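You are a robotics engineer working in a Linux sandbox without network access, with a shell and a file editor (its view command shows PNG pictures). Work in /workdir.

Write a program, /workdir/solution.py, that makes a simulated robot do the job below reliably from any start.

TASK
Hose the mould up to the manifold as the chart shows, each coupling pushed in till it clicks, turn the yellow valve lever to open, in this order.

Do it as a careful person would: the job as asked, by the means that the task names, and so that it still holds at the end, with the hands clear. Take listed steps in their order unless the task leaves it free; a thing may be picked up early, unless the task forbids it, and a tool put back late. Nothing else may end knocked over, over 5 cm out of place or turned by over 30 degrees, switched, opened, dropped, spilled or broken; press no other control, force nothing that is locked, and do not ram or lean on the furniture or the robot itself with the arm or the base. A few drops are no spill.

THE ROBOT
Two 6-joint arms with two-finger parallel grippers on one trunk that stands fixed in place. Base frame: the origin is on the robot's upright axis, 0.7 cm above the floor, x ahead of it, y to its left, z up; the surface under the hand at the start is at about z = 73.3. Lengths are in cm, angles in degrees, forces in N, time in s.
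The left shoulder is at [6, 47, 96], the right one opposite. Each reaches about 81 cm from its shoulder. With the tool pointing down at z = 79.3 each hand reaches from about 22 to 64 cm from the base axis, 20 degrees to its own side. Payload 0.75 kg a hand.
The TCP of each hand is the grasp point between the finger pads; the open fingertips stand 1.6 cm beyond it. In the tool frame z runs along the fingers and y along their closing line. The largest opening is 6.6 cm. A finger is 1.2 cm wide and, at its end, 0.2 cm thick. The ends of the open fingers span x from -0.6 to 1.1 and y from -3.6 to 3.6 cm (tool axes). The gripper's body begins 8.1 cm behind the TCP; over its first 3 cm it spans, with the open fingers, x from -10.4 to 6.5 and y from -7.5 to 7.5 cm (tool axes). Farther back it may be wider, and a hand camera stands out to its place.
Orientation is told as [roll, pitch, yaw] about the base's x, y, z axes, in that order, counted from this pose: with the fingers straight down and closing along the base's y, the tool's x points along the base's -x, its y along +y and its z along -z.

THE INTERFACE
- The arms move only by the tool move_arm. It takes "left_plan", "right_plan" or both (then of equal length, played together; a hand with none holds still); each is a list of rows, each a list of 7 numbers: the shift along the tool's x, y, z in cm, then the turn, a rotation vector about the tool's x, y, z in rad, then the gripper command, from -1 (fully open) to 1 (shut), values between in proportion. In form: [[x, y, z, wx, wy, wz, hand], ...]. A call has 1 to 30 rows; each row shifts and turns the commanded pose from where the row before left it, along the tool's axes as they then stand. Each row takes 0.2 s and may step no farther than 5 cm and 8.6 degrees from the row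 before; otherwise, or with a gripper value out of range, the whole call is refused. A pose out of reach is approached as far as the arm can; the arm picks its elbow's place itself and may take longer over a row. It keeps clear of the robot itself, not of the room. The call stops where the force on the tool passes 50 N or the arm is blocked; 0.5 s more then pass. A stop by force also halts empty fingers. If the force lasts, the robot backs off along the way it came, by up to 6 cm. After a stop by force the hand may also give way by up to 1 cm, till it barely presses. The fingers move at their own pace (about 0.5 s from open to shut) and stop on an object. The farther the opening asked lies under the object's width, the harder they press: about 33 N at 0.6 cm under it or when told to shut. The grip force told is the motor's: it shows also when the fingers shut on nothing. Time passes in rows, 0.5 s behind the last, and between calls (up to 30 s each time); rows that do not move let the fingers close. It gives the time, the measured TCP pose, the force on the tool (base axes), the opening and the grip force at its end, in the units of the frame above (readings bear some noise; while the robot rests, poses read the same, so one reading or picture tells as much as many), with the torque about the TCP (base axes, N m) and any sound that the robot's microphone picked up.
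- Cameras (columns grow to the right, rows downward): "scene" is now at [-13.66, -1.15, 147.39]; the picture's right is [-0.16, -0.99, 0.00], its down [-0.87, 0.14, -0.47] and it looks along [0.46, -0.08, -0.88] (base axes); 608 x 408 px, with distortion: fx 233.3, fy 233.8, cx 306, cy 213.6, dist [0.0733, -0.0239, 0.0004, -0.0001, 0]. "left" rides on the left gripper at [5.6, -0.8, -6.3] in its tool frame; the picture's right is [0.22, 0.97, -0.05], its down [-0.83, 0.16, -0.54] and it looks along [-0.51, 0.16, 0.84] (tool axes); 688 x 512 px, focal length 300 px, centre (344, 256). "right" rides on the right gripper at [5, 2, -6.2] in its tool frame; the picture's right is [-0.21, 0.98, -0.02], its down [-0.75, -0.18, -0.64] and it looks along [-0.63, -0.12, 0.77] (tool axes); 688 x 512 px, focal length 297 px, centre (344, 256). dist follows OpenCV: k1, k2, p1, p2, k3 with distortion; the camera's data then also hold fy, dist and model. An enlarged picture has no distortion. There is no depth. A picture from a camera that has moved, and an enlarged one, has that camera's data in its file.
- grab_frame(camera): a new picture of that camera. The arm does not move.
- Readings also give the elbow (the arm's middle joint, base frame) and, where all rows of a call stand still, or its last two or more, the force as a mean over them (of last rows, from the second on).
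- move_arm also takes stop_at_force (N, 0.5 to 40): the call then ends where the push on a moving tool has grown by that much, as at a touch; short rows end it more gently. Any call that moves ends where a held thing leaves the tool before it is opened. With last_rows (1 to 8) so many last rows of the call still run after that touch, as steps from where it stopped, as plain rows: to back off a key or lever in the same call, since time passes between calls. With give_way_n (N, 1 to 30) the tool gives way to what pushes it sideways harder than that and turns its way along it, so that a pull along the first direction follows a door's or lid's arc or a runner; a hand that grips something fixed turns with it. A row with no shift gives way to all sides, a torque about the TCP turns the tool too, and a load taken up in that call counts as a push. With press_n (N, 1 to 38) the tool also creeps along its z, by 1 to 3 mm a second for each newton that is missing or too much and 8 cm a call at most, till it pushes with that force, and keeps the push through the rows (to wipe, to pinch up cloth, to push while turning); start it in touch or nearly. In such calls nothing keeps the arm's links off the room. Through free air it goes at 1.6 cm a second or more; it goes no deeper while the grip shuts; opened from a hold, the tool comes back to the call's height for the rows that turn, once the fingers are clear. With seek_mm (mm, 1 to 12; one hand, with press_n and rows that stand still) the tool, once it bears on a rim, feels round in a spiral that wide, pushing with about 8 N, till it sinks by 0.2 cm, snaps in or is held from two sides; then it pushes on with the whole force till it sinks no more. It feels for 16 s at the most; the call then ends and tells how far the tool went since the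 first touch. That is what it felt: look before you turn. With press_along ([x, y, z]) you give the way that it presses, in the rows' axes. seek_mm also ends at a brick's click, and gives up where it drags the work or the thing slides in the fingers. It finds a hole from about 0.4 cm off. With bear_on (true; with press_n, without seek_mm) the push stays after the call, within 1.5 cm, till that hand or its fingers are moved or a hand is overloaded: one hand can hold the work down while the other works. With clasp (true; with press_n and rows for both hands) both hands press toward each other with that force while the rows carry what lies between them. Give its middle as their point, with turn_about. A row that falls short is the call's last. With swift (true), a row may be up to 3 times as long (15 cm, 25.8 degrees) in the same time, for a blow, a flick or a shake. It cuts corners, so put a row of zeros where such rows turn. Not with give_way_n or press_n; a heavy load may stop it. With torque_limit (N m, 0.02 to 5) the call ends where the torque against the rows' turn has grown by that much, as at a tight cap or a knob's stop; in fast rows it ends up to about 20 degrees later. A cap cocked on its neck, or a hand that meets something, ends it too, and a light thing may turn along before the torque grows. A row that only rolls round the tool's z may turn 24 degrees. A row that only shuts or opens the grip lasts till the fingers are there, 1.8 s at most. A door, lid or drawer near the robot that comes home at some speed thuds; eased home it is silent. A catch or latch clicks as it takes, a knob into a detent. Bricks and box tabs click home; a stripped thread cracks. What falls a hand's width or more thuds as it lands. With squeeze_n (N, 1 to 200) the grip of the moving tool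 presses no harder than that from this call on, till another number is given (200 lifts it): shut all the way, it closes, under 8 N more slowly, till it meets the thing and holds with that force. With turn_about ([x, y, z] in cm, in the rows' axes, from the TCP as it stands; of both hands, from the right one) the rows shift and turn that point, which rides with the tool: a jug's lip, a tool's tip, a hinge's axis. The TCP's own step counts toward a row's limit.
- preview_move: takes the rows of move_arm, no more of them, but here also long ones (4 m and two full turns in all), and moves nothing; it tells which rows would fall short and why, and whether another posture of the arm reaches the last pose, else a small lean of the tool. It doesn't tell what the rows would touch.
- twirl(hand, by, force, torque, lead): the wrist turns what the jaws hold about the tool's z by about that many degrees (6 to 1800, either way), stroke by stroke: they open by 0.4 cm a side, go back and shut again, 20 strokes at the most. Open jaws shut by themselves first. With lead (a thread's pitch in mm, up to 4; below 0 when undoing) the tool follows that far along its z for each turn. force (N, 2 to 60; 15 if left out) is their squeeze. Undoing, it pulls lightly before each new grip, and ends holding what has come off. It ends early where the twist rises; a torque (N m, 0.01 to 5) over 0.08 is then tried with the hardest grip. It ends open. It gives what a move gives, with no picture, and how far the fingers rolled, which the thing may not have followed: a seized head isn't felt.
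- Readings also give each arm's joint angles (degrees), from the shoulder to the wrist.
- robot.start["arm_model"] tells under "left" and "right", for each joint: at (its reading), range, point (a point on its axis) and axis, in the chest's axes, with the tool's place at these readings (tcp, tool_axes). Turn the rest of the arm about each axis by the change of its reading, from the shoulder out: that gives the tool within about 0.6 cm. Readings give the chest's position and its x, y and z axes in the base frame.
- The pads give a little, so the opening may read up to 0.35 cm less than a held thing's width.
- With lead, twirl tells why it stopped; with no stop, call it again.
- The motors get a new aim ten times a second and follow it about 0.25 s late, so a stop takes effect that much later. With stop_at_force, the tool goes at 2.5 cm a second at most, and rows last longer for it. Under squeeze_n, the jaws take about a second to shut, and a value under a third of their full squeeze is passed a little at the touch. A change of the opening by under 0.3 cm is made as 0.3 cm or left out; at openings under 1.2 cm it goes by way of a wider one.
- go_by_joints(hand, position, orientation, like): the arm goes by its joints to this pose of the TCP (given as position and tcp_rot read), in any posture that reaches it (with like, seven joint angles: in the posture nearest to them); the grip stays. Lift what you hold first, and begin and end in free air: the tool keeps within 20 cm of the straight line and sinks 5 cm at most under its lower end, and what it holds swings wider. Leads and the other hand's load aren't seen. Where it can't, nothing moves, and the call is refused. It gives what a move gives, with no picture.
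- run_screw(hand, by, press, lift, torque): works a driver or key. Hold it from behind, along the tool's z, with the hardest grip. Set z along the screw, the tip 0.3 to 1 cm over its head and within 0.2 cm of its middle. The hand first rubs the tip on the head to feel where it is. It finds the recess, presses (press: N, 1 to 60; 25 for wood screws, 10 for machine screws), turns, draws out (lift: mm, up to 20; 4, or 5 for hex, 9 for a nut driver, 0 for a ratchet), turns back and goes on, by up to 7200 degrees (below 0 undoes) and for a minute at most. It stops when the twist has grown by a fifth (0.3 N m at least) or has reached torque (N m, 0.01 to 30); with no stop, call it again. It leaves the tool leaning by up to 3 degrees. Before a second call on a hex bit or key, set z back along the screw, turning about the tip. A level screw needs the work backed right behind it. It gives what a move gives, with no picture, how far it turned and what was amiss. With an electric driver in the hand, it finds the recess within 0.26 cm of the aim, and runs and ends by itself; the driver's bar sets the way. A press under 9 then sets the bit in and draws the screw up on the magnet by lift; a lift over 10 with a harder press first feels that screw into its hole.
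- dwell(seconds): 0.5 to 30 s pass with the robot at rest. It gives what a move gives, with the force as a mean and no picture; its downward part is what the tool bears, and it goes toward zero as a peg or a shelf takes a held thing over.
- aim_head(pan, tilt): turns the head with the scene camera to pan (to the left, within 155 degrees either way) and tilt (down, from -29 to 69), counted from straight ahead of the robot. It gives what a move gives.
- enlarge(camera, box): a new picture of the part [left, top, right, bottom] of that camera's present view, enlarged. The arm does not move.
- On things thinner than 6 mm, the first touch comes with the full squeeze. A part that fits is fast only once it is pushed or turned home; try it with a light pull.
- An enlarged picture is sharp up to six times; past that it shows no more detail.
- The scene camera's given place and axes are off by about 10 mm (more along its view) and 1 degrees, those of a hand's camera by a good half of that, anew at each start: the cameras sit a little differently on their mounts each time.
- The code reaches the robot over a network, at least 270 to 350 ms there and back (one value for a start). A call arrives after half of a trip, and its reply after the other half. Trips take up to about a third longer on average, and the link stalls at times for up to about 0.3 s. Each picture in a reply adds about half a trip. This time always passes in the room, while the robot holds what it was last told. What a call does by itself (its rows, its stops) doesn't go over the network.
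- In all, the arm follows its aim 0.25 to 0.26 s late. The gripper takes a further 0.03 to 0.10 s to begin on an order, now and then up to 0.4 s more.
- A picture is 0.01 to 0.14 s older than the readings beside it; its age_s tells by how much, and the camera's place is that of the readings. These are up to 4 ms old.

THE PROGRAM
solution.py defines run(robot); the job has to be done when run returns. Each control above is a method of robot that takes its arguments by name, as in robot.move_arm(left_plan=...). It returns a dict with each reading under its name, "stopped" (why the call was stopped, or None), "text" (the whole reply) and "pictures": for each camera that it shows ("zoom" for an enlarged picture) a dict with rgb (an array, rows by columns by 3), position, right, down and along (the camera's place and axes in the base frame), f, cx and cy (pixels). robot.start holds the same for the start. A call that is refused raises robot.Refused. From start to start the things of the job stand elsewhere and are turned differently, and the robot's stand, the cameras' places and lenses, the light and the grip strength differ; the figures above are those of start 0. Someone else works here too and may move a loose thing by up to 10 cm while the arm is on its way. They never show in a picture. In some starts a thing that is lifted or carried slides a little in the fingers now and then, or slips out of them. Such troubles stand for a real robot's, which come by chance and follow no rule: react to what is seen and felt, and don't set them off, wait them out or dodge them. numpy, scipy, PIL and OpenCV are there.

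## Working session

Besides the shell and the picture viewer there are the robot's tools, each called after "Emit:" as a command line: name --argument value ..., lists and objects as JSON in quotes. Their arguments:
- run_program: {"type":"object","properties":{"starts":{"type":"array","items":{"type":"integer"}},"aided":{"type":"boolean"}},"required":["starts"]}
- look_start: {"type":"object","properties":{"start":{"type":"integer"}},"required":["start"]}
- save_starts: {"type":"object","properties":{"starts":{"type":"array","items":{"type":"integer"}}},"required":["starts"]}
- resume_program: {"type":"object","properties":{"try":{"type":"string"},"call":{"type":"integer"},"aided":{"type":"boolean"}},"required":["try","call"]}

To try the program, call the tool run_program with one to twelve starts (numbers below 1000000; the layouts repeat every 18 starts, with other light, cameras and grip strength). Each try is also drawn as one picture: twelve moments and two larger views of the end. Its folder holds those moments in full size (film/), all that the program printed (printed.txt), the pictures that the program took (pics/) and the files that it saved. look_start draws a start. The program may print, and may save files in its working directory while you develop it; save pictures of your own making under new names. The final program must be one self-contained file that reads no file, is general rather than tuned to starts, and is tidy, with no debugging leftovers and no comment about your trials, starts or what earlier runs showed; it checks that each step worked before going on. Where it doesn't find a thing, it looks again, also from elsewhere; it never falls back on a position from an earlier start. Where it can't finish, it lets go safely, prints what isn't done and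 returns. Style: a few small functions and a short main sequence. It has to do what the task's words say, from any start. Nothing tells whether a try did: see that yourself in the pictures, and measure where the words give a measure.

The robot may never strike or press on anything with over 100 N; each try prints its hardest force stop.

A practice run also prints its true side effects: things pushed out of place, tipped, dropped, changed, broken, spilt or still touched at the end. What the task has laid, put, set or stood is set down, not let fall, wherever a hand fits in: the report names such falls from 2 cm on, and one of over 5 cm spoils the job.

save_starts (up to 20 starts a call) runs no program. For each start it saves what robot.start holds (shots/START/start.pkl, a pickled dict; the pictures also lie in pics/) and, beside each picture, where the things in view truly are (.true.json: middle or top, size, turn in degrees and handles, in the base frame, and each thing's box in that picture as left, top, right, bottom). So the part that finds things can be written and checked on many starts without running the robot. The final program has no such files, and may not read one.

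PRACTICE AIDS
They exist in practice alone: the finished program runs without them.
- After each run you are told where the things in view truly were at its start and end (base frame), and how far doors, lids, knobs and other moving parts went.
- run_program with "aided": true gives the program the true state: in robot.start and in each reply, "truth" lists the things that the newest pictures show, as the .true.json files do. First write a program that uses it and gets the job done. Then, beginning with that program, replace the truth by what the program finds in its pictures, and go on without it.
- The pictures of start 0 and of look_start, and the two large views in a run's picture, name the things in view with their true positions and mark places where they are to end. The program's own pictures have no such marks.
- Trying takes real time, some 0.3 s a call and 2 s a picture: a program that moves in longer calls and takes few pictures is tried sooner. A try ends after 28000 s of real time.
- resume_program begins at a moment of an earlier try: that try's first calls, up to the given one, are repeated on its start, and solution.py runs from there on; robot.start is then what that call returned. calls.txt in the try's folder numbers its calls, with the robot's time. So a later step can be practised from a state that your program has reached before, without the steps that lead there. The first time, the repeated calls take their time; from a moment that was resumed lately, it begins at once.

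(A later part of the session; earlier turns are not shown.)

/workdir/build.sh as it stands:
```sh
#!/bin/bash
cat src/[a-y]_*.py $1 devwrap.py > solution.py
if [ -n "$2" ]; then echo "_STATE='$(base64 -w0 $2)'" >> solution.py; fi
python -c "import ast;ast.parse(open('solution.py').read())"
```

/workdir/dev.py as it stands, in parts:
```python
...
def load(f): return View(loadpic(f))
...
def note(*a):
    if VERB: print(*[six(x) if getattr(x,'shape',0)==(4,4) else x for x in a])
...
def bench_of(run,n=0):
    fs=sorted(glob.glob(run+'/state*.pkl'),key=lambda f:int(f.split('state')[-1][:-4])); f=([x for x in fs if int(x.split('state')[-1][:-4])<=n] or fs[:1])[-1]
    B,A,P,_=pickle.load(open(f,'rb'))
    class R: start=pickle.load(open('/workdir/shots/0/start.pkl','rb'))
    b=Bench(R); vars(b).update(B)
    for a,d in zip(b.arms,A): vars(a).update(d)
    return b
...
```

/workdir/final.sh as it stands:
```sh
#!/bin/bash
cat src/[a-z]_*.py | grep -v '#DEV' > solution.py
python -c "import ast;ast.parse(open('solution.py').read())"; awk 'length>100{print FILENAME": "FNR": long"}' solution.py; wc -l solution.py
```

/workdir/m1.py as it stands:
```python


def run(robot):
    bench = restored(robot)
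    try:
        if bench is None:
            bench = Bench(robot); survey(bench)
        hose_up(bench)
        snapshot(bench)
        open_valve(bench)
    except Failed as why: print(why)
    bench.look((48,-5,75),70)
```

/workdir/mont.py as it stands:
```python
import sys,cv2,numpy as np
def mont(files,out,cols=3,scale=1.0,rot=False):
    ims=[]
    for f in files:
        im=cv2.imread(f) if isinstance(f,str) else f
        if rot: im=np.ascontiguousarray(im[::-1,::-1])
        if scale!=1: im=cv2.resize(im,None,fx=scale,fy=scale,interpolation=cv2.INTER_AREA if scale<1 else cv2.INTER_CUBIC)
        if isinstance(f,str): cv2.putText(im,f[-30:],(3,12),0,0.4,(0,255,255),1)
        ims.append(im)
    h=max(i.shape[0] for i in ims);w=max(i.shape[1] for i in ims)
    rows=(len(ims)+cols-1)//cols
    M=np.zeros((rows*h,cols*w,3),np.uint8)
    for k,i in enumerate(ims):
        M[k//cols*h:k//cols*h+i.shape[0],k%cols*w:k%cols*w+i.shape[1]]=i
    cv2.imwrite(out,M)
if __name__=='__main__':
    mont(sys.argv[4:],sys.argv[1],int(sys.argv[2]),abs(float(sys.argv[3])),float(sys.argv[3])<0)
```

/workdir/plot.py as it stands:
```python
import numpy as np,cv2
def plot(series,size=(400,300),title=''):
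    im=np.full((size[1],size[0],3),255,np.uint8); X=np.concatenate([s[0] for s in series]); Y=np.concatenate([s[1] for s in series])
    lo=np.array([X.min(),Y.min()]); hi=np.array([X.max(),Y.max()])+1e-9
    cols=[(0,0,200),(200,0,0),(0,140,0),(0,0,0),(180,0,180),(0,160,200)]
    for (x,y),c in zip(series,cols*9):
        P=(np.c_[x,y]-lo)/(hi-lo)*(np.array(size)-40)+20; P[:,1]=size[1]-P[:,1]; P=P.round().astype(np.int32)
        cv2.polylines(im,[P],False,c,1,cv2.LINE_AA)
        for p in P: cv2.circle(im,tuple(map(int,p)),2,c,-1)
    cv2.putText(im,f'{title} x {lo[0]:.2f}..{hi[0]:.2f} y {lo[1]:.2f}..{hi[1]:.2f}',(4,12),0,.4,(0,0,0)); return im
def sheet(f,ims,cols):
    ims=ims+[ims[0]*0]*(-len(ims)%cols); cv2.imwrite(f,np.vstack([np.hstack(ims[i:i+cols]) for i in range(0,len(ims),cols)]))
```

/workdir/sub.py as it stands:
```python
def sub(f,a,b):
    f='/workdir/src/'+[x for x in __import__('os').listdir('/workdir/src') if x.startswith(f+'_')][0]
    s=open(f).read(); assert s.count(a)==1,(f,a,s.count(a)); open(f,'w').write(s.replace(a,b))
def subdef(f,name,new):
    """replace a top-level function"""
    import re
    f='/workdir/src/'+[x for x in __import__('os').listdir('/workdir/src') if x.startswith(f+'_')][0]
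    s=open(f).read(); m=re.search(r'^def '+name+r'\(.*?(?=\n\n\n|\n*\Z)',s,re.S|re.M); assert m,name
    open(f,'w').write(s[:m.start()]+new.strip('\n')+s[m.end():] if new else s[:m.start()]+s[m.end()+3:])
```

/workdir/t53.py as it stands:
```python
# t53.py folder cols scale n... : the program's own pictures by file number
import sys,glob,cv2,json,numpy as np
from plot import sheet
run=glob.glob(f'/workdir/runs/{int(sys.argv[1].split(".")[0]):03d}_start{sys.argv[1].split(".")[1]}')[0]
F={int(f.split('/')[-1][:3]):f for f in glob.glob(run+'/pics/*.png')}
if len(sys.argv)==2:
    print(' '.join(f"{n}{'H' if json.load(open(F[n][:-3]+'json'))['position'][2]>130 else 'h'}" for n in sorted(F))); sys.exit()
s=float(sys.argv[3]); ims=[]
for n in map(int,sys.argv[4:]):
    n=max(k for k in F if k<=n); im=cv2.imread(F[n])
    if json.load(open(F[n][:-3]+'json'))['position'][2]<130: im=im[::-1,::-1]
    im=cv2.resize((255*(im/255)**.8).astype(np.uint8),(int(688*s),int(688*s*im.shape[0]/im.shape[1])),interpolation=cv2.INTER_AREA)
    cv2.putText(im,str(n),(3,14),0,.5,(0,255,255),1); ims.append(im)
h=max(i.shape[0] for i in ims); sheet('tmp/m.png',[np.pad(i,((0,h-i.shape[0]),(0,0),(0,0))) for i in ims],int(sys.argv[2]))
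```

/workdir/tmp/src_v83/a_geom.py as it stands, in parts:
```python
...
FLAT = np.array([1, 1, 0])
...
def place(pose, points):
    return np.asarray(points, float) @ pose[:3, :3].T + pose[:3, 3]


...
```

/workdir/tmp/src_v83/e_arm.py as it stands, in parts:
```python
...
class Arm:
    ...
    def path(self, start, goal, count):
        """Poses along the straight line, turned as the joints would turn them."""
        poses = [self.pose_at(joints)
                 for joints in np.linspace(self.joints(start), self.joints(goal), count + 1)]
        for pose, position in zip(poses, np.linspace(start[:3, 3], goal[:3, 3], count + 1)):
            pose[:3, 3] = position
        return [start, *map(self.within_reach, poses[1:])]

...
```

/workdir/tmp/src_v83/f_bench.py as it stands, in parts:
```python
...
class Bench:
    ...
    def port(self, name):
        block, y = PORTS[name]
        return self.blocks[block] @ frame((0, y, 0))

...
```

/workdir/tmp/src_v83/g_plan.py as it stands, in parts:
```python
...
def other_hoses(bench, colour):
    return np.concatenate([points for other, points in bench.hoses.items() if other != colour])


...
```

View /workdir/tmp/m.png

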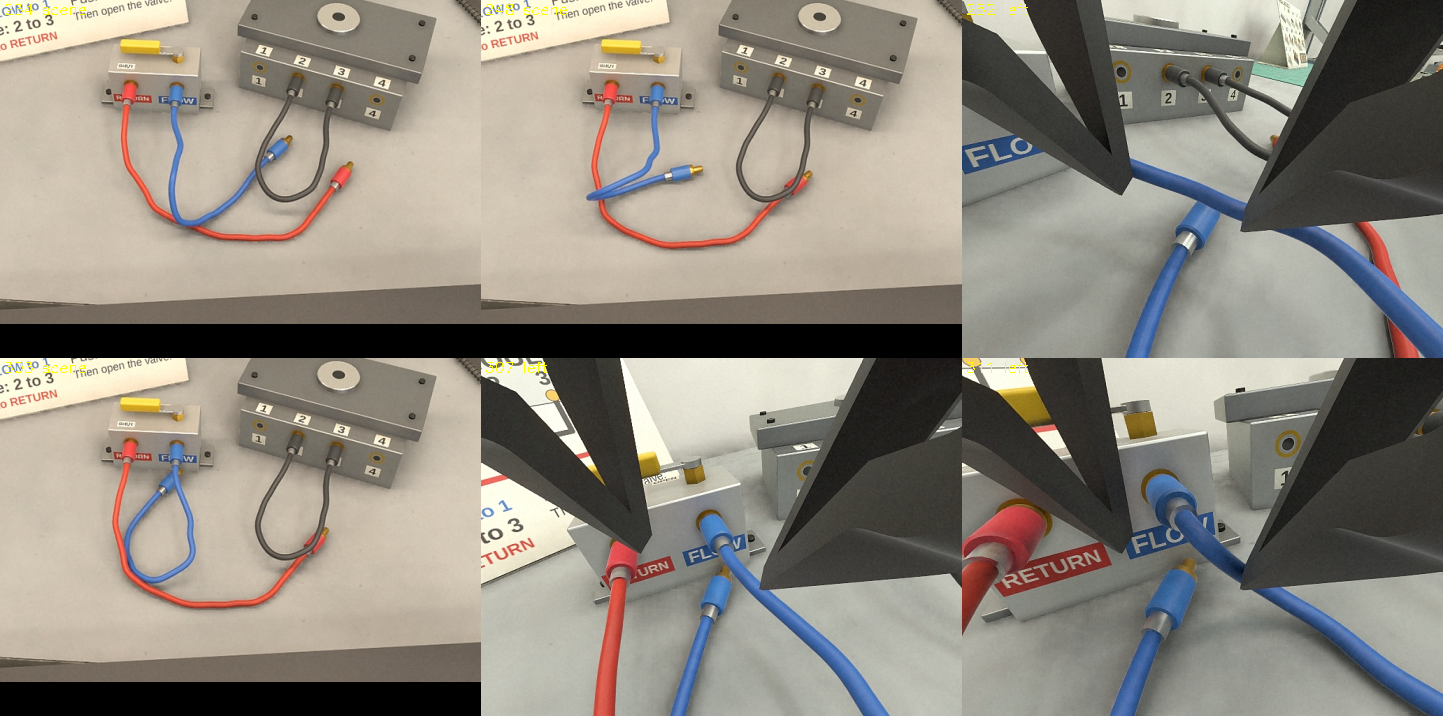

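```bash
cd /workdir && cat > t84.py <<'E'
from dev import *
rows=[];tot=0
for run in sorted(glob.glob('/workdir/runs/0[4-8]*')):
    if int(run[14:17])<48 or not os.path.exists(run+'/notes.pkl') or not glob.glob(run+'/state*.pkl'): continue
    N=pickle.load(open(run+'/notes.pkl','rb'))
    S=[i for i,n in enumerate(N) if n[1]=='SNAP']
    for a,c in zip(S,S[1:]+[len(N)]):
        G={}
        for n in N[a:c]: G.setdefault(n[1],[]).append(n[2:])
        if 'PLAN' not in G or 'ends' not in G or ('SHIFT' in G and G['SHIFT'][0][1]=='TUG'): continue
        b=bench_of(run,N[a][0]); col=G['PLAN'][0][0]
        names=[n for n in b.chart[col] if n in b.plugged]
        if len(names)!=1: continue
        end=[x for x in G['ends'][-1] if getattr(x,'shape',0)==(4,4)]
        if not end: continue
        tot+=1
        own=place(b.port(names[0]),np.linspace(0,(-9,0,-1),10))
        g=norm((own-end[0][:3,3])*FLAT,axis=1).min()
        if g<6: rows.append((round(g,1),run[14:],N[a][0],'STOP' in G,G.get('FAILED',[['']])[0][0][-24:]))
print(tot)
for r in sorted(rows): print(*r)
E
python t84.py
```

```text
622
1.0 083_start462 299 True the left arm was stopped
3.0 059_start220 220 False 
4.0 083_start462 244 False is not where it was seen
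4.2 057_start194 403 False 
4.3 051_start48 333 False coupling was not gripped
4.3 051_start48 350 False coupling was not gripped
4.4 059_start247 336 False 
4.6 058_start215 473 False 
4.6 082_start409 805 False 
4.8 050_start50 372 False 
4.9 067_start282 261 False 
5.0 050_start50 352 False 
5.0 051_start54 112 False 
5.1 051_start48 307 False 
5.1 059_start250 106 False 
5.3 056_start197 147 False 
5.5 082_start409 725 False 
5.5 083_start409 314 False 
5.6 066_start287 128 False 
5.6 067_start282 250 False is not where it was seen
5.7 053_start84 234 False 
5.7 053_start89 130 False 
5.8 051_start53 147 False 
5.8 056_start197 127 False 
5.8 082_start408 235 False 
```

```bash
cd /workdir && cat > tmp/ed.py <<'E'
from sub import sub
sub('g','''    others = other_hoses(bench, colour)
    others = others[''','''    stubs = [place(bench.port(name), np.linspace(0, (-9, 0, -1), 10)) for name in bench.plugged]
    others = np.concatenate([other_hoses(bench, colour), *stubs])
    others = others[''')
sub('g','stay from the blocks and the other hoses."""','stay from blocks and hoses in their way."""')
E
PYTHONPATH=. python tmp/ed.py; ./build.sh m1.py; python -c "
for L in (12,16,3,14,2): print([n for n in range(470,600) if n%18==L])"
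```

```text
[480, 498, 516, 534, 552, 570, 588]
[484, 502, 520, 538, 556, 574, 592]
[471, 489, 507, 525, 543, 561, 579, 597]
[482, 500, 518, 536, 554, 572, 590]
[470, 488, 506, 524, 542, 560, 578, 596]
```

Emit:
run_program --starts '[462,174,480,498,516,534,484,471]' --aided true

```text
start 462: the program ran to its end; ended at 759 s after 416 calls; force stops 0; side effects: none; picture: runs/085_start462/film.png
truly, at the start (base frame, cm): black hose middle [42.0, 17.7, 75.4]; black coupling middle [50.7, 20.4, 75.8], turned -104.0 degrees; black coupling middle [53.5, 17.5, 75.8], turned -72.0 degrees; red hose middle [27.3, -9.8, 75.4]; red coupling middle [39.2, 2.8, 75.8], turned -82.0 degrees; red coupling middle [37.5, -22.5, 75.8], turned -96.0 degrees; blue hose middle [31.6, -22.9, 75.7]; blue coupling middle [41.6, -15.9, 75.8], turned -88.0 degrees; blue coupling middle [42.9, -26.4, 75.8], turned -74.0 degrees; yellow valve lever middle [54.0, 3.2, 84.8], turned to 0.0 degrees (shut 0.0, open 90.0); steel mould middle [56.9, -23.5, 80.2], turned -115.0 degrees
truly, at the end (base frame, cm): black hose middle [39.5, -15.7, 78.9]; black coupling middle [50.1, -17.3, 80.4], turned -115.0 degrees; black coupling middle [47.7, -22.4, 80.5], turned -114.0 degrees; red hose middle [38.4, -8.8, 80.0]; red coupling middle [50.0, 5.6, 80.5], turned -96.0 degrees; red coupling middle [45.4, -27.5, 80.5], turned -116.0 degrees; blue hose middle [41.3, -5.7, 79.4]; blue coupling middle [52.4, -12.2, 80.4], turned 71.0 degrees; blue coupling middle [49.2, -0.8, 80.5], turned -96.0 degrees; yellow valve lever middle [57.9, -1.8, 84.8], turned to 90.0 degrees (shut 0.0, open 90.0)
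truly, parts that move: yellow valve lever turns from 0 (shut) to 90 (open) degrees: 0 at the start, 0 to 90 on the way, 90 at the end

start 174: the program ran to its end; ended at 719 s after 384 calls; force stops 0; side effects: none; picture: runs/085_start174/film.png
truly, at the start (base frame, cm): black hose middle [42.2, 17.7, 75.4]; black coupling middle [51.0, 20.9, 75.8], turned -100.0 degrees; black coupling middle [53.5, 17.4, 75.8], turned -72.0 degrees; red hose middle [27.3, -9.8, 75.4]; red coupling middle [39.2, 2.8, 75.8], turned -82.0 degrees; red coupling middle [37.5, -22.5, 75.8], turned -96.0 degrees; blue hose middle [31.6, -22.9, 75.7]; blue coupling middle [41.7, -15.9, 75.8], turned -87.0 degrees; blue coupling middle [42.8, -26.5, 75.8], turned -73.0 degrees; yellow valve lever middle [54.0, 3.2, 84.8], turned to 0.0 degrees (shut 0.0, open 90.0); steel mould middle [56.9, -23.5, 80.2], turned -115.0 degrees
truly, at the end (base frame, cm): black hose middle [39.5, -15.7, 78.7]; black coupling middle [50.1, -17.3, 80.4], turned -116.0 degrees; black coupling middle [47.7, -22.4, 80.4], turned -114.0 degrees; red hose middle [38.4, -8.8, 79.7]; red coupling middle [49.9, 5.6, 80.4], turned -95.0 degrees; red coupling middle [45.4, -27.5, 80.5], turned -115.0 degrees; blue hose middle [41.5, -5.4, 79.3]; blue coupling middle [52.4, -12.2, 80.4], turned -122.0 degrees; blue coupling middle [49.2, -0.8, 80.5], turned -96.0 degrees; yellow valve lever middle [57.9, -1.8, 84.8], turned to 90.0 degrees (shut 0.0, open 90.0)
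truly, parts that move: yellow valve lever turns from 0 (shut) to 90 (open) degrees: 0 at the start, 0 to 90 on the way, 90 at the end

start 480: the program ran to its end; ended at 712 s after 389 calls; force stops 0; side effects: none; picture: runs/085_start480/film.png
truly, at the start (base frame, cm): black hose middle [42.1, 17.7, 75.4]; black coupling middle [50.9, 20.7, 75.8], turned -101.0 degrees; black coupling middle [53.5, 17.4, 75.8], turned -72.0 degrees; red hose middle [27.3, -9.8, 75.4]; red coupling middle [39.2, 2.9, 75.8], turned -82.0 degrees; red coupling middle [37.5, -22.5, 75.8], turned -96.0 degrees; blue hose middle [31.6, -22.9, 75.7]; blue coupling middle [41.6, -15.9, 75.8], turned -88.0 degrees; blue coupling middle [42.9, -26.4, 75.8], turned -74.0 degrees; yellow valve lever middle [54.0, 3.2, 84.8], turned to 0.0 degrees (shut 0.0, open 90.0); steel mould middle [56.9, -23.5, 80.2], turned -115.0 degrees
truly, at the end (base frame, cm): black hose middle [39.5, -15.7, 78.9]; black coupling middle [50.1, -17.3, 80.5], turned -115.0 degrees; black coupling middle [47.7, -22.4, 80.4], turned -114.0 degrees; red hose middle [38.4, -9.2, 79.6]; red coupling middle [50.0, 5.6, 80.4], turned -96.0 degrees; red coupling middle [45.4, -27.5, 80.5], turned -115.0 degrees; blue hose middle [41.5, -6.2, 78.7]; blue coupling middle [52.4, -12.2, 80.4], turned -118.0 degrees; blue coupling middle [49.2, -0.7, 80.5], turned -96.0 degrees; yellow valve lever middle [57.9, -1.7, 84.8], turned to 90.0 degrees (shut 0.0, open 90.0)
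truly, parts that move: yellow valve lever turns from 0 (shut) to 90 (open) degrees: 0 at the start, 0 to 90 on the way, 90 at the end

start 498: the program ran to its end; ended at 750 s after 399 calls; force stops 0; side effects: none; picture: runs/085_start498/film.png
truly, at the start (base frame, cm): black hose middle [41.9, 17.8, 75.4]; black coupling middle [50.3, 20.1, 75.8], turned -107.0 degrees; black coupling middle [53.5, 17.6, 75.8], turned -72.0 degrees; red hose middle [27.3, -9.8, 75.4]; red coupling middle [39.1, 3.0, 75.8], turned -81.0 degrees; red coupling middle [37.6, -22.5, 75.8], turned -97.0 degrees; blue hose middle [31.5, -22.8, 75.7]; blue coupling middle [41.5, -15.9, 75.8], turned -89.0 degrees; blue coupling middle [42.7, -26.4, 75.8], turned -73.0 degrees; yellow valve lever middle [54.0, 3.2, 84.8], turned to 0.0 degrees (shut 0.0, open 90.0); steel mould middle [56.9, -23.5, 80.2], turned -115.0 degrees
truly, at the end (base frame, cm): black hose middle [39.5, -15.8, 78.6]; black coupling middle [50.0, -17.3, 80.4], turned -116.0 degrees; black coupling middle [47.7, -22.4, 80.5], turned -114.0 degrees; red hose middle [38.4, -8.7, 79.5]; red coupling middle [50.0, 5.6, 80.5], turned -96.0 degrees; red coupling middle [45.3, -27.4, 80.5], turned -115.0 degrees; blue hose middle [41.8, -4.9, 79.0]; blue coupling middle [52.4, -12.2, 80.4], turned -117.0 degrees; blue coupling middle [49.2, -0.7, 80.5], turned -96.0 degrees; yellow valve lever middle [57.9, -1.7, 84.8], turned to 90.0 degrees (shut 0.0, open 90.0)
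truly, parts that move: yellow valve lever turns from 0 (shut) to 90 (open) degrees: 0 at the start, 0 to 90 on the way, 90 at the end
Port 1: the blue coupling is not where it was seen.

start 516: the program ran to its end; ended at 727 s after 378 calls; force stops 0; side effects: none; picture: runs/085_start516/film.png
truly, at the start (base frame, cm): black hose middle [42.0, 17.6, 75.4]; black coupling middle [50.4, 20.0, 75.8], turned -107.0 degrees; black coupling middle [53.5, 17.6, 75.8], turned -70.0 degrees; red hose middle [27.2, -9.8, 75.4]; red coupling middle [39.0, 3.1, 75.8], turned -80.0 degrees; red coupling middle [37.6, -22.5, 75.8], turned -97.0 degrees; blue hose middle [31.4, -22.9, 75.7]; blue coupling middle [41.4, -16.0, 75.8], turned -89.0 degrees; blue coupling middle [42.6, -26.4, 75.8], turned -72.0 degrees; yellow valve lever middle [54.0, 3.2, 84.8], turned to 0.0 degrees (shut 0.0, open 90.0); steel mould middle [56.9, -23.5, 80.2], turned -115.0 degrees
truly, at the end (base frame, cm): black hose middle [39.5, -15.7, 78.8]; black coupling middle [50.1, -17.3, 80.5], turned -115.0 degrees; black coupling middle [47.7, -22.4, 80.4], turned -114.0 degrees; red hose middle [38.4, -8.8, 79.9]; red coupling middle [50.0, 5.6, 80.4], turned -95.0 degrees; red coupling middle [45.4, -27.5, 80.5], turned -115.0 degrees; blue hose middle [41.3, -5.6, 79.4]; blue coupling middle [52.4, -12.2, 80.4], turned 72.0 degrees; blue coupling middle [49.2, -0.7, 80.5], turned -96.0 degrees; yellow valve lever middle [58.0, -1.7, 84.8], turned to 89.5 degrees (shut 0.0, open 90.0)
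truly, parts that move: yellow valve lever turns from 0 (shut) to 90 (open) degrees: 0 at the start, 0 to 89.5 on the way, 89.5 at the end

start 534: the program ran to its end; ended at 758 s after 403 calls; force stops 0; side effects: none; picture: runs/085_start534/film.png
truly, at the start (base frame, cm): black hose middle [42.0, 17.7, 75.4]; black coupling middle [50.6, 20.4, 75.8], turned -104.0 degrees; black coupling middle [53.5, 17.5, 75.8], turned -72.0 degrees; red hose middle [27.3, -9.8, 75.4]; red coupling middle [39.2, 3.0, 75.8], turned -81.0 degrees; red coupling middle [37.6, -22.5, 75.8], turned -97.0 degrees; blue hose middle [31.6, -22.9, 75.7]; blue coupling middle [41.6, -15.9, 75.8], turned -88.0 degrees; blue coupling middle [42.7, -26.4, 75.8], turned -73.0 degrees; yellow valve lever middle [54.0, 3.2, 84.8], turned to 0.0 degrees (shut 0.0, open 90.0); steel mould middle [56.9, -23.5, 80.2], turned -115.0 degrees
truly, at the end (base frame, cm): black hose middle [39.6, -15.8, 78.6]; black coupling middle [50.1, -17.3, 80.4], turned -115.0 degrees; black coupling middle [47.7, -22.4, 80.5], turned -114.0 degrees; red hose middle [38.5, -8.8, 79.4]; red coupling middle [49.9, 5.6, 80.4], turned -97.0 degrees; red coupling middle [45.4, -27.5, 80.5], turned -115.0 degrees; blue hose middle [41.9, -5.8, 79.1]; blue coupling middle [52.4, -12.2, 80.4], turned -119.0 degrees; blue coupling middle [49.2, -0.8, 80.5], turned -95.0 degrees; yellow valve lever middle [57.9, -1.8, 84.8], turned to 90.0 degrees (shut 0.0, open 90.0)
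truly, parts that move: yellow valve lever turns from 0 (shut) to 90 (open) degrees: 0 at the start, 0 to 90 on the way, 90 at the end
Port 1: the blue coupling is not where it was seen.
Port 1: the blue coupling is not where it was seen.
Port 1: the right arm was stopped.

start 484: the program ran to its end; ended at 623 s after 345 calls; force stops 0; side effects: none; picture: runs/085_start484/film.png
truly, at the start (base frame, cm): black hose middle [27.6, 9.8, 75.0]; black coupling middle [38.1, 16.2, 75.3], turned -78.0 degrees; black coupling middle [37.3, 7.2, 75.3], turned -71.0 degrees; red hose middle [31.1, -14.2, 74.9]; red coupling middle [39.3, -0.7, 75.3], turned -75.0 degrees; red coupling middle [44.9, -21.9, 75.3], turned -75.0 degrees; blue hose middle [31.3, -39.3, 75.0]; blue coupling middle [36.0, -27.6, 75.3], turned -53.0 degrees; blue coupling middle [40.7, -35.4, 75.3], turned -23.0 degrees; yellow valve lever middle [49.9, 4.7, 84.4], turned to 0.0 degrees (shut 0.0, open 90.0); steel mould middle [58.3, -20.1, 79.7], turned -105.0 degrees
truly, at the end (base frame, cm): black hose middle [39.8, -15.1, 78.3]; black coupling middle [50.4, -15.0, 80.0], turned -106.0 degrees; black coupling middle [49.0, -20.5, 80.0], turned -104.0 degrees; red hose middle [36.9, -9.3, 78.6]; red coupling middle [45.5, 6.2, 80.0], turned -85.0 degrees; red coupling middle [47.5, -25.8, 80.0], turned -105.0 degrees; blue hose middle [38.8, -6.3, 77.5]; blue coupling middle [45.9, -0.2, 80.0], turned -85.0 degrees; blue coupling middle [52.0, -9.7, 80.0], turned -103.0 degrees; yellow valve lever middle [54.8, 0.6, 84.4], turned to 90.0 degrees (shut 0.0, open 90.0); red tape gun middle [31.5, 77.3, 77.3], turned 10.0 degrees
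truly, parts that move: yellow valve lever turns from 0 (shut) to 90 (open) degrees: 0 at the start, 0 to 90 on the way, 90 at the end

start 471: the program ran to its end; ended at 729 s after 415 calls; force stops 0; side effects: none; picture: runs/085_start471/film.png
truly, at the start (base frame, cm): black hose middle [28.6, 33.6, 73.7]; black coupling middle [36.4, 26.2, 74.1], turned -156.0 degrees; black coupling middle [31.8, 23.6, 74.1], turned -137.0 degrees; red hose middle [25.4, -1.5, 73.7]; red coupling middle [33.8, 7.4, 74.1], turned -101.0 degrees; red coupling middle [38.5, -4.8, 74.1], turned -52.0 degrees; blue hose middle [26.9, -23.5, 73.7]; blue coupling middle [35.9, -23.3, 74.1], turned -130.0 degrees; blue coupling middle [38.2, -28.6, 74.1], turned -90.0 degrees; yellow valve lever middle [51.6, 15.5, 83.2], turned to 0.0 degrees (shut 0.0, open 90.0); steel mould middle [57.0, -9.2, 78.5], turned -79.0 degrees
truly, at the end (base frame, cm): black hose middle [38.5, -13.4, 76.7]; black coupling middle [47.8, -8.2, 78.8], turned -79.0 degrees; black coupling middle [48.9, -13.8, 78.8], turned -78.0 degrees; red hose middle [42.0, -1.0, 78.9]; red coupling middle [47.4, 17.8, 78.8], turned -94.0 degrees; red coupling middle [50.0, -19.2, 78.8], turned -80.0 degrees; blue hose middle [36.5, 4.2, 76.8]; blue coupling middle [46.8, 11.5, 78.8], turned -96.0 degrees; blue coupling middle [46.7, -2.7, 78.8], turned -78.0 degrees; yellow valve lever middle [55.6, 10.5, 83.2], turned to 90.0 degrees (shut 0.0, open 90.0)
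truly, parts that move: yellow valve lever turns from 0 (shut) to 90 (open) degrees: 0 at the start, 0 to 90 on the way, 90 at the end
```

```bash
cd /workdir && ./final.sh; cp solution.py tmp/final_v7.py; rm -rf tmp/src_v86; cp -r src tmp/src_v86; grep -c "note(\|snapshot\|truth\|open(" solution.py
```

```text
1540 solution.py
0
```

Emit:
run_program --starts '[342,343,344,345,346,347,348,349,350,351,352,353]'

```text
start 342: the program ran to its end; ended at 767 s after 403 calls; force stops 0; side effects: none; picture: runs/086_start342/film.png
truly, at the start (base frame, cm): black hose middle [27.0, 6.3, 73.8]; black coupling middle [27.6, 19.1, 74.2], turned -30.0 degrees; black coupling middle [40.2, 8.0, 74.2], turned -58.0 degrees; red hose middle [38.7, -10.9, 73.8]; red coupling middle [49.0, -1.0, 74.2], turned -100.0 degrees; red coupling middle [51.0, -21.8, 74.2], turned -90.0 degrees; blue hose middle [31.9, -35.3, 73.8]; blue coupling middle [41.1, -28.0, 74.2], turned -96.0 degrees; blue coupling middle [43.8, -43.7, 74.2], turned -101.0 degrees; yellow valve lever middle [54.1, 10.2, 83.3], turned to 0.0 degrees (shut 0.0, open 90.0); steel mould middle [63.0, -14.8, 78.6], turned -66.0 degrees
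truly, at the end (base frame, cm): black hose middle [45.6, -22.6, 77.0]; black coupling middle [53.8, -15.8, 78.8], turned -67.0 degrees; black coupling middle [56.1, -21.0, 78.8], turned -65.0 degrees; red hose middle [48.6, -8.6, 79.3]; red coupling middle [49.6, 11.6, 78.9], turned -82.0 degrees; red coupling middle [58.3, -26.0, 78.9], turned -68.0 degrees; blue hose middle [40.8, -4.7, 77.4]; blue coupling middle [51.4, -10.7, 78.8], turned 114.0 degrees; blue coupling middle [50.2, 5.3, 78.8], turned 96.0 degrees; yellow valve lever middle [59.0, 6.1, 83.3], turned to 90.0 degrees (shut 0.0, open 90.0)
truly, parts that move: yellow valve lever turns from 0 (shut) to 90 (open) degrees: 0 at the start, 0 to 90 on the way, 90 at the end

start 343: the program ran to its end; ended at 775 s after 405 calls; force stops 0; side effects: none; picture: runs/086_start343/film.png
truly, at the start (base frame, cm): black hose middle [37.2, 20.6, 73.8]; black coupling middle [48.2, 25.4, 74.1], turned -89.0 degrees; black coupling middle [46.8, 16.0, 74.1], turned -84.0 degrees; red hose middle [32.4, -0.3, 73.7]; red coupling middle [44.8, 10.4, 74.1], turned -100.0 degrees; red coupling middle [39.9, -17.9, 74.1], turned -126.0 degrees; blue hose middle [35.3, -17.1, 74.0]; blue coupling middle [43.4, -23.9, 74.1], turned -175.0 degrees; blue coupling middle [33.7, -30.7, 74.1], turned -163.0 degrees; yellow valve lever middle [55.3, 10.6, 83.2], turned to 0.0 degrees (shut 0.0, open 90.0); steel mould middle [60.8, -14.6, 78.5], turned -90.0 degrees
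truly, at the end (base frame, cm): black hose middle [41.8, -14.7, 76.8]; black coupling middle [52.0, -11.8, 78.8], turned -90.0 degrees; black coupling middle [52.0, -17.4, 78.8], turned -89.0 degrees; red hose middle [43.5, -5.5, 78.3]; red coupling middle [51.0, 12.4, 78.8], turned -87.0 degrees; red coupling middle [52.1, -23.0, 78.8], turned -90.0 degrees; blue hose middle [41.0, -0.5, 76.8]; blue coupling middle [51.2, 6.0, 78.8], turned -88.0 degrees; blue coupling middle [51.9, -6.3, 78.8], turned -88.0 degrees; yellow valve lever middle [60.0, 6.3, 83.2], turned to 90.0 degrees (shut 0.0, open 90.0)
truly, parts that move: yellow valve lever turns from 0 (shut) to 90 (open) degrees: 0 at the start, 0 to 90 on the way, 90 at the end

start 344: the program ran to its end; ended at 593 s after 337 calls; force stops 0; side effects: none; picture: runs/086_start344/film.png
truly, at the start (base frame, cm): black hose middle [36.6, 12.3, 75.1]; black coupling middle [43.2, 22.6, 75.4], turned -58.0 degrees; black coupling middle [48.4, 11.4, 75.4], turned -66.0 degrees; red hose middle [25.0, -6.8, 75.0]; red coupling middle [39.3, 5.1, 75.4], turned -82.0 degrees; red coupling middle [31.5, -22.8, 75.4], turned -115.0 degrees; blue hose middle [32.5, -47.1, 75.1]; blue coupling middle [35.8, -34.9, 75.4], turned -51.0 degrees; blue coupling middle [45.3, -45.1, 75.4], turned -48.0 degrees; yellow valve lever middle [53.0, 0.2, 84.5], turned to 0.0 degrees (shut 0.0, open 90.0); steel mould middle [59.0, -26.0, 79.8], turned -99.0 degrees
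truly, at the end (base frame, cm): black hose middle [40.2, -23.1, 78.4]; black coupling middle [50.7, -21.9, 80.1], turned -99.0 degrees; black coupling middle [49.9, -27.4, 80.1], turned -99.0 degrees; red hose middle [40.7, -14.7, 79.5]; red coupling middle [48.8, 2.3, 80.1], turned -93.0 degrees; red coupling middle [49.0, -32.9, 80.2], turned -99.0 degrees; blue hose middle [39.6, -10.3, 77.8]; blue coupling middle [48.4, -4.0, 80.1], turned -93.0 degrees; blue coupling middle [51.6, -16.3, 80.1], turned -99.0 degrees; yellow valve lever middle [57.2, -4.5, 84.5], turned to 90.0 degrees (shut 0.0, open 90.0); red tape gun middle [45.2, 74.7, 77.4], turned 2.0 degrees
truly, parts that move: yellow valve lever turns from 0 (shut) to 90 (open) degrees: 0 at the start, 0 to 90 on the way, 90 at the end

start 345: the program ran to its end; ended at 723 s after 395 calls; force stops 0; side effects: none; picture: runs/086_start345/film.png
truly, at the start (base frame, cm): black hose middle [28.5, 33.7, 73.7]; black coupling middle [36.6, 26.2, 74.1], turned -155.0 degrees; black coupling middle [31.7, 23.6, 74.1], turned -138.0 degrees; red hose middle [25.4, -1.5, 73.7]; red coupling middle [33.8, 7.4, 74.1], turned -101.0 degrees; red coupling middle [38.5, -4.8, 74.1], turned -52.0 degrees; blue hose middle [26.9, -23.5, 73.7]; blue coupling middle [35.9, -23.3, 74.1], turned -130.0 degrees; blue coupling middle [38.2, -28.6, 74.1], turned -90.0 degrees; yellow valve lever middle [51.6, 15.5, 83.2], turned to 0.0 degrees (shut 0.0, open 90.0); steel mould middle [57.0, -9.2, 78.5], turned -79.0 degrees
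truly, at the end (base frame, cm): black hose middle [38.5, -13.3, 76.6]; black coupling middle [47.8, -8.2, 78.8], turned -79.0 degrees; black coupling middle [48.9, -13.8, 78.7], turned -78.0 degrees; red hose middle [42.2, -1.0, 78.9]; red coupling middle [47.5, 17.8, 78.8], turned -94.0 degrees; red coupling middle [50.0, -19.2, 78.8], turned -79.0 degrees; blue hose middle [36.5, 4.2, 76.7]; blue coupling middle [46.8, 11.5, 78.8], turned -96.0 degrees; blue coupling middle [46.7, -2.8, 78.8], turned -78.0 degrees; yellow valve lever middle [55.6, 10.5, 83.2], turned to 90.0 degrees (shut 0.0, open 90.0)
truly, parts that move: yellow valve lever turns from 0 (shut) to 90 (open) degrees: 0 at the start, 0 to 90 on the way, 90 at the end

start 346: the program ran to its end; ended at 1019 s after 528 calls; force stops 0; side effects: none; picture: runs/086_start346/film.png
truly, at the start (base frame, cm): black hose middle [31.3, 11.1, 74.6]; black coupling middle [42.6, 17.0, 74.9], turned -88.0 degrees; black coupling middle [40.1, 2.0, 74.9], turned -110.0 degrees; red hose middle [30.7, -18.4, 74.5]; red coupling middle [41.3, -5.2, 74.9], turned -73.0 degrees; red coupling middle [42.2, -25.7, 74.9], turned -67.0 degrees; blue hose middle [27.8, -25.3, 74.8]; blue coupling middle [40.3, -20.1, 74.9], turned -97.0 degrees; blue coupling middle [35.9, -35.5, 74.9], turned -108.0 degrees; yellow valve lever middle [52.6, 3.2, 84.0], turned to 0.0 degrees (shut 0.0, open 90.0)
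truly, at the end (base frame, cm): black hose middle [38.3, -26.7, 78.1]; black coupling middle [47.6, -21.4, 79.6], turned -77.0 degrees; black coupling middle [48.9, -26.8, 79.6], turned -76.0 degrees; red hose middle [30.0, -1.5, 76.1]; red coupling middle [48.2, 4.8, 79.6], turned -86.0 degrees; red coupling middle [31.6, -15.0, 74.9], turned -107.0 degrees; blue hose middle [40.5, -13.9, 82.5]; blue coupling middle [46.2, -15.9, 79.6], turned 106.0 degrees; blue coupling middle [48.6, -1.7, 79.7], turned -83.0 degrees; yellow valve lever middle [52.6, 3.2, 84.0], turned to 0.0 degrees (shut 0.0, open 90.0); red tape gun middle [35.1, 76.1, 76.9], turned 9.0 degrees
truly, parts that move: yellow valve lever turns from 0 (shut) to 90 (open) degrees: 0 at the start, 0 to 0 on the way, 0 at the end
Port 4: the right arm was stopped.
Port 4: the right arm was stopped.
Port 4: the right arm was stopped.
Port 4: the right arm was stopped.
Port 4: the right arm was stopped.
Port 4: the right arm was stopped.
Port 4: the right arm was stopped.
Port 4: the right arm was stopped.
Stopped: the valve has to stay shut while a port is empty. Not done: port 4, the valve.

start 347: the program ran to its end; ended at 637 s after 351 calls; force stops 0; side effects: none; picture: runs/086_start347/film.png
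truly, at the start (base frame, cm): black hose middle [31.5, 29.1, 74.6]; black coupling middle [43.7, 31.3, 74.9], turned -109.0 degrees; black coupling middle [37.5, 18.0, 74.9], turned -124.0 degrees; red hose middle [26.6, -11.0, 74.5]; red coupling middle [34.6, 4.1, 74.9], turned -67.0 degrees; red coupling middle [40.1, -19.9, 74.9], turned -80.0 degrees; blue hose middle [33.4, -27.2, 75.0]; blue coupling middle [43.9, -26.3, 75.0], turned -124.0 degrees; blue coupling middle [43.2, -34.4, 74.9], turned -96.0 degrees; yellow valve lever middle [46.5, 6.8, 84.0], turned to 0.0 degrees (shut 0.0, open 90.0); steel mould middle [62.3, -11.4, 79.3], turned -55.0 degrees
truly, at the end (base frame, cm): black hose middle [46.7, -22.4, 77.8]; black coupling middle [53.5, -14.2, 79.6], turned -55.0 degrees; black coupling middle [56.7, -18.8, 79.6], turned -55.0 degrees; red hose middle [45.1, -9.6, 80.0]; red coupling middle [42.1, 8.6, 79.6], turned -87.0 degrees; red coupling middle [59.8, -23.3, 79.6], turned -57.0 degrees; blue hose middle [37.2, -7.8, 77.3]; blue coupling middle [50.3, -9.6, 79.6], turned 125.0 degrees; blue coupling middle [42.2, 2.3, 79.6], turned -88.0 degrees; yellow valve lever middle [51.0, 2.4, 84.0], turned to 90.0 degrees (shut 0.0, open 90.0); red tape gun middle [33.8, 80.7, 76.9], turned 5.0 degrees
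truly, parts that move: yellow valve lever turns from 0 (shut) to 90 (open) degrees: 0 at the start, 0 to 90 on the way, 90 at the end

start 348: the program ran to its end; ended at 596 s after 322 calls; force stops 0; side effects: none; picture: runs/086_start348/film.png
truly, at the start (base frame, cm): black hose middle [29.9, 19.3, 74.6]; black coupling middle [38.9, 20.2, 74.9], turned -119.0 degrees; black coupling middle [40.9, 14.5, 74.9], turned -94.0 degrees; red hose middle [27.2, -6.5, 74.5]; red coupling middle [38.3, 6.3, 74.9], turned -78.0 degrees; red coupling middle [38.6, -18.6, 74.9], turned -97.0 degrees; blue hose middle [24.7, -28.6, 74.5]; blue coupling middle [36.1, -24.7, 74.9], turned -117.0 degrees; blue coupling middle [32.3, -41.3, 74.9], turned -126.0 degrees; yellow valve lever middle [51.8, 10.0, 84.0], turned to 0.0 degrees (shut 0.0, open 90.0); steel mould middle [62.2, -11.6, 79.3], turned -19.0 degrees
truly, at the end (base frame, cm): black hose middle [56.2, -29.7, 78.0]; black coupling middle [56.7, -19.1, 79.6], turned -20.0 degrees; black coupling middle [62.0, -20.8, 79.6], turned -18.0 degrees; red hose middle [41.1, -4.9, 81.4]; red coupling middle [47.4, 11.9, 79.6], turned -88.0 degrees; red coupling middle [41.0, -15.0, 75.5], turned -121.0 degrees; blue hose middle [42.8, -9.3, 81.6]; blue coupling middle [51.4, -17.3, 79.6], turned 160.0 degrees; blue coupling middle [47.5, 5.5, 79.6], turned -88.0 degrees; yellow valve lever middle [51.8, 10.0, 84.0], turned to 0.0 degrees (shut 0.0, open 90.0)
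truly, parts that move: yellow valve lever turns from 0 (shut) to 90 (open) degrees: 0 at the start, 0 to 0 on the way, 0 at the end
Port 4: the red hose is too short for the way the mould stands.
Stopped: the valve has to stay shut while a port is empty. Not done: port 4, the valve.

start 349: the program ran to its end; ended at 611 s after 335 calls; force stops 0; side effects: none; picture: runs/086_start349/film.png
truly, at the start (base frame, cm): black hose middle [46.7, 13.4, 74.1]; black coupling middle [57.3, 16.5, 74.4], turned -103.0 degrees; black coupling middle [56.6, 7.2, 74.4], turned -97.0 degrees; red hose middle [27.1, -22.9, 74.0]; red coupling middle [32.0, -7.8, 74.4], turned -62.0 degrees; red coupling middle [42.3, -27.3, 74.4], turned -62.0 degrees; blue hose middle [25.0, -36.5, 74.2]; blue coupling middle [27.0, -23.3, 74.5], turned -43.0 degrees; blue coupling middle [39.1, -36.0, 74.4], turned -60.0 degrees; yellow valve lever middle [51.7, 0.0, 83.5], turned to 0.0 degrees (shut 0.0, open 90.0); steel mould middle [64.6, -20.8, 78.8], turned -52.0 degrees
truly, at the end (base frame, cm): black hose middle [49.5, -32.5, 77.8]; black coupling middle [59.4, -28.4, 79.1], turned 128.0 degrees; black coupling middle [55.9, -24.0, 79.1], turned 127.0 degrees; red hose middle [50.1, -17.5, 79.8]; red coupling middle [47.4, 1.8, 79.2], turned -86.0 degrees; red coupling middle [62.8, -32.8, 79.2], turned -54.0 degrees; blue hose middle [40.6, -15.3, 77.4]; blue coupling middle [47.5, -4.6, 79.1], turned -88.0 degrees; blue coupling middle [52.5, -19.6, 79.1], turned -53.0 degrees; yellow valve lever middle [56.3, -4.3, 83.5], turned to 90.0 degrees (shut 0.0, open 90.0); red tape gun middle [37.7, 73.6, 76.4], turned 6.0 degrees
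truly, parts that move: yellow valve lever turns from 0 (shut) to 90 (open) degrees: 0 at the start, 0 to 90 on the way, 90 at the end

start 350: the program ran to its end; ended at 684 s after 382 calls; force stops 0; side effects: none; picture: runs/086_start350/film.png
truly, at the start (base frame, cm): black hose middle [31.4, 28.9, 73.9]; black coupling middle [41.9, 36.4, 74.2], turned -74.0 degrees; black coupling middle [41.4, 22.6, 74.2], turned -96.0 degrees; red hose middle [28.5, -4.4, 73.8]; red coupling middle [35.8, 9.4, 74.2], turned -74.0 degrees; red coupling middle [41.9, -9.1, 74.2], turned -54.0 degrees; blue hose middle [36.2, -35.1, 73.8]; blue coupling middle [42.5, -24.7, 74.2], turned -74.0 degrees; blue coupling middle [50.0, -39.4, 74.2], turned -82.0 degrees; yellow valve lever middle [52.5, 13.1, 83.3], turned to 0.0 degrees (shut 0.0, open 90.0); steel mould middle [59.8, -13.0, 78.6], turned -145.0 degrees
truly, at the end (base frame, cm): black hose middle [47.8, 1.9, 77.1]; black coupling middle [56.9, -4.1, 78.9], turned -145.0 degrees; black coupling middle [52.3, -7.4, 78.9], turned -143.0 degrees; red hose middle [37.7, 4.6, 76.1]; red coupling middle [48.0, 14.6, 78.9], turned -84.0 degrees; red coupling middle [47.7, -10.7, 78.9], turned -142.0 degrees; blue hose middle [37.3, -3.4, 75.4]; blue coupling middle [48.8, 8.2, 78.9], turned -83.0 degrees; blue coupling middle [40.3, -21.5, 74.2], turned -155.0 degrees; yellow valve lever middle [52.5, 13.1, 83.3], turned to 0.0 degrees (shut 0.0, open 90.0)
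truly, parts that move: yellow valve lever turns from 0 (shut) to 90 (open) degrees: 0 at the start, 0 to 0 on the way, 0 at the end
Port 1: no hand can get at it.
Port 2: the coupling did not click in port 2.
Port 2: the coupling did not click in port 2.
Port 4: the coupling did not click in port 4.
Stopped: the valve has to stay shut while a port is empty. Not done: port 1, the valve.

start 351: the program ran to its end; ended at 621 s after 342 calls; force stops 0; side effects: none; picture: runs/086_start351/film.png
truly, at the start (base frame, cm): black hose middle [37.7, 15.9, 75.5]; black coupling middle [47.2, 19.7, 75.5], turned -97.0 degrees; black coupling middle [49.1, 12.2, 75.5], turned -87.0 degrees; red hose middle [27.2, 3.4, 75.1]; red coupling middle [43.4, 8.7, 75.5], turned -109.0 degrees; red coupling middle [31.0, -12.4, 75.5], turned -123.0 degrees; blue hose middle [34.0, -24.1, 75.1]; blue coupling middle [48.2, -21.5, 75.5], turned -113.0 degrees; blue coupling middle [36.0, -39.1, 75.5], turned -145.0 degrees; yellow valve lever middle [55.1, 0.8, 84.5], turned to 0.0 degrees (shut 0.0, open 90.0)
truly, at the end (base frame, cm): black hose middle [45.8, -26.6, 78.2]; black coupling middle [55.3, -21.9, 80.2], turned -81.0 degrees; black coupling middle [56.3, -27.4, 80.2], turned -80.0 degrees; red hose middle [47.2, -15.4, 80.2]; red coupling middle [50.9, 3.2, 80.2], turned -93.0 degrees; red coupling middle [57.3, -32.9, 80.2], turned -81.0 degrees; blue hose middle [42.2, -11.3, 77.9]; blue coupling middle [54.4, -16.4, 80.2], turned 100.0 degrees; blue coupling middle [50.2, -3.2, 80.1], turned -95.0 degrees; yellow valve lever middle [59.0, -4.1, 84.5], turned to 90.0 degrees (shut 0.0, open 90.0)
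truly, parts that move: yellow valve lever turns from 0 (shut) to 90 (open) degrees: 0 at the start, 0 to 90 on the way, 90 at the end

start 352: the program ran to its end; ended at 406 s after 233 calls; force stops 0; side effects: none; picture: runs/086_start352/film.png
truly, at the start (base frame, cm): black hose middle [28.2, 9.7, 74.7]; black coupling middle [36.8, 21.0, 74.8], turned -60.0 degrees; black coupling middle [38.6, 0.5, 74.8], turned -108.0 degrees; red hose middle [33.1, -2.4, 74.4]; red coupling middle [41.8, 12.0, 74.8], turned -86.0 degrees; red coupling middle [44.0, -19.6, 74.8], turned -123.0 degrees; blue hose middle [36.6, -49.0, 74.4]; blue coupling middle [38.2, -35.4, 74.8], turned -36.0 degrees; blue coupling middle [50.0, -47.4, 74.8], turned -53.0 degrees; yellow valve lever middle [51.2, 5.5, 83.9], turned to 0.0 degrees (shut 0.0, open 90.0); steel mould middle [64.2, -17.2, 79.2], turned -40.0 degrees
truly, at the end (base frame, cm): black hose middle [52.0, -31.9, 78.0]; black coupling middle [56.3, -22.2, 79.5], turned -41.0 degrees; black coupling middle [60.7, -25.8, 79.5], turned -40.0 degrees; red hose middle [33.4, -5.2, 75.8]; red coupling middle [46.9, 7.3, 79.5], turned -88.0 degrees; red coupling middle [37.2, -25.0, 74.8], turned -143.0 degrees; blue hose middle [41.0, -12.1, 78.1]; blue coupling middle [47.0, 0.8, 79.5], turned -87.0 degrees; blue coupling middle [52.0, -18.6, 79.5], turned -41.0 degrees; yellow valve lever middle [51.2, 5.5, 83.9], turned to 0.0 degrees (shut 0.0, open 90.0); red tape gun middle [37.2, 79.1, 76.8], turned 6.0 degrees
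truly, parts that move: yellow valve lever turns from 0 (shut) to 90 (open) degrees: 0 at the start, 0 to 0 on the way, 0 at the end
Port 4: the red hose is too short for the way the mould stands.
Stopped: the valve has to stay shut while a port is empty. Not done: port 4, the valve.

start 353: the program ran to its end; ended at 533 s after 284 calls; force stops 0; side effects: none; picture: runs/086_start353/film.png
truly, at the start (base frame, cm): black hose middle [30.3, 22.7, 73.9]; black coupling middle [39.9, 18.4, 74.2], turned -143.0 degrees; black coupling middle [35.8, 12.9, 74.2], turned -126.0 degrees; red hose middle [29.1, 0.3, 73.8]; red coupling middle [40.0, 3.8, 74.2], turned -136.0 degrees; red coupling middle [39.3, -9.5, 74.2], turned -85.0 degrees; blue hose middle [30.2, -21.8, 73.9]; blue coupling middle [40.2, -22.3, 74.2], turned -144.0 degrees; blue coupling middle [36.8, -34.4, 74.2], turned -131.0 degrees; yellow valve lever middle [54.2, 12.1, 83.3], turned to 0.0 degrees (shut 0.0, open 90.0); steel mould middle [59.5, -13.5, 78.6], turned -47.0 degrees
truly, at the end (base frame, cm): black hose middle [45.4, -26.3, 77.3]; black coupling middle [51.1, -17.5, 78.9], turned -47.0 degrees; black coupling middle [55.0, -21.5, 78.9], turned -46.0 degrees; red hose middle [37.5, 1.1, 77.4]; red coupling middle [49.9, 13.9, 78.9], turned -89.0 degrees; red coupling middle [34.5, -19.3, 74.8], turned -100.0 degrees; blue hose middle [39.6, -4.3, 78.8]; blue coupling middle [47.3, -13.4, 78.9], turned 133.0 degrees; blue coupling middle [50.0, 7.5, 78.9], turned 92.0 degrees; yellow valve lever middle [54.2, 12.1, 83.3], turned to 0.0 degrees (shut 0.0, open 90.0)
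truly, parts that move: yellow valve lever turns from 0 (shut) to 90 (open) degrees: 0 at the start, 0 to 0 on the way, 0 at the end
Port 4: the red hose is too short for the way the mould stands.
Stopped: the valve has to stay shut while a port is empty. Not done: port 4, the valve.
```

```bash
cd /workdir && python t53.py 86.346 | cut -d' ' -f20-
```

```text
49h 51h 54h 56h 60H 61H 62H 63H 65H 66H 69h 71h 74h 80h 83h 87h 105H 106H 107H 108H 111h 113h 115h 122h 125h 129h 145H 146H 147H 148H 151h 153h 155h 161h 164h 168h 183H 184H 185H 187H 189h 191h 193h 200h 203h 207h 221H 222H 223H 224H 227h 229h 231h 236h 240h 243h 258H 259H 260H 261H 274H 275H 276H 277H 289H 290H 291H 292H 293H 294H 295H 297h 301h 304h 317H 318H 319H 320H 322h 324h 327h 341H 342H 343H 344H 346h 348h 350h 364H 365H 366H 367H 379H 380H 381H 382H 384h 386h 388h 402H 403H 404H 405H 407h 409h 412h 425H 426H 427H 428H 440H 441H 442H 443H 445h 447h 449h 461H 462H 463H 464H 466h 468h 470h 484H 485H 486H 487H 489h 491h 493h 507H 508H 509H 510H 522H 523H 524H 525H 527h 529h 531h 545H 546H 547H 548H 550h 552h 554h 567H 568H 569H 570H 582H 583H
```

```bash
cd /workdir && rm -f tmp/m.png; python t53.py 86.346 4 0.55 224 261 277 292 320 344 367 382 384 388 443 570
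```

```text
(no output)
```

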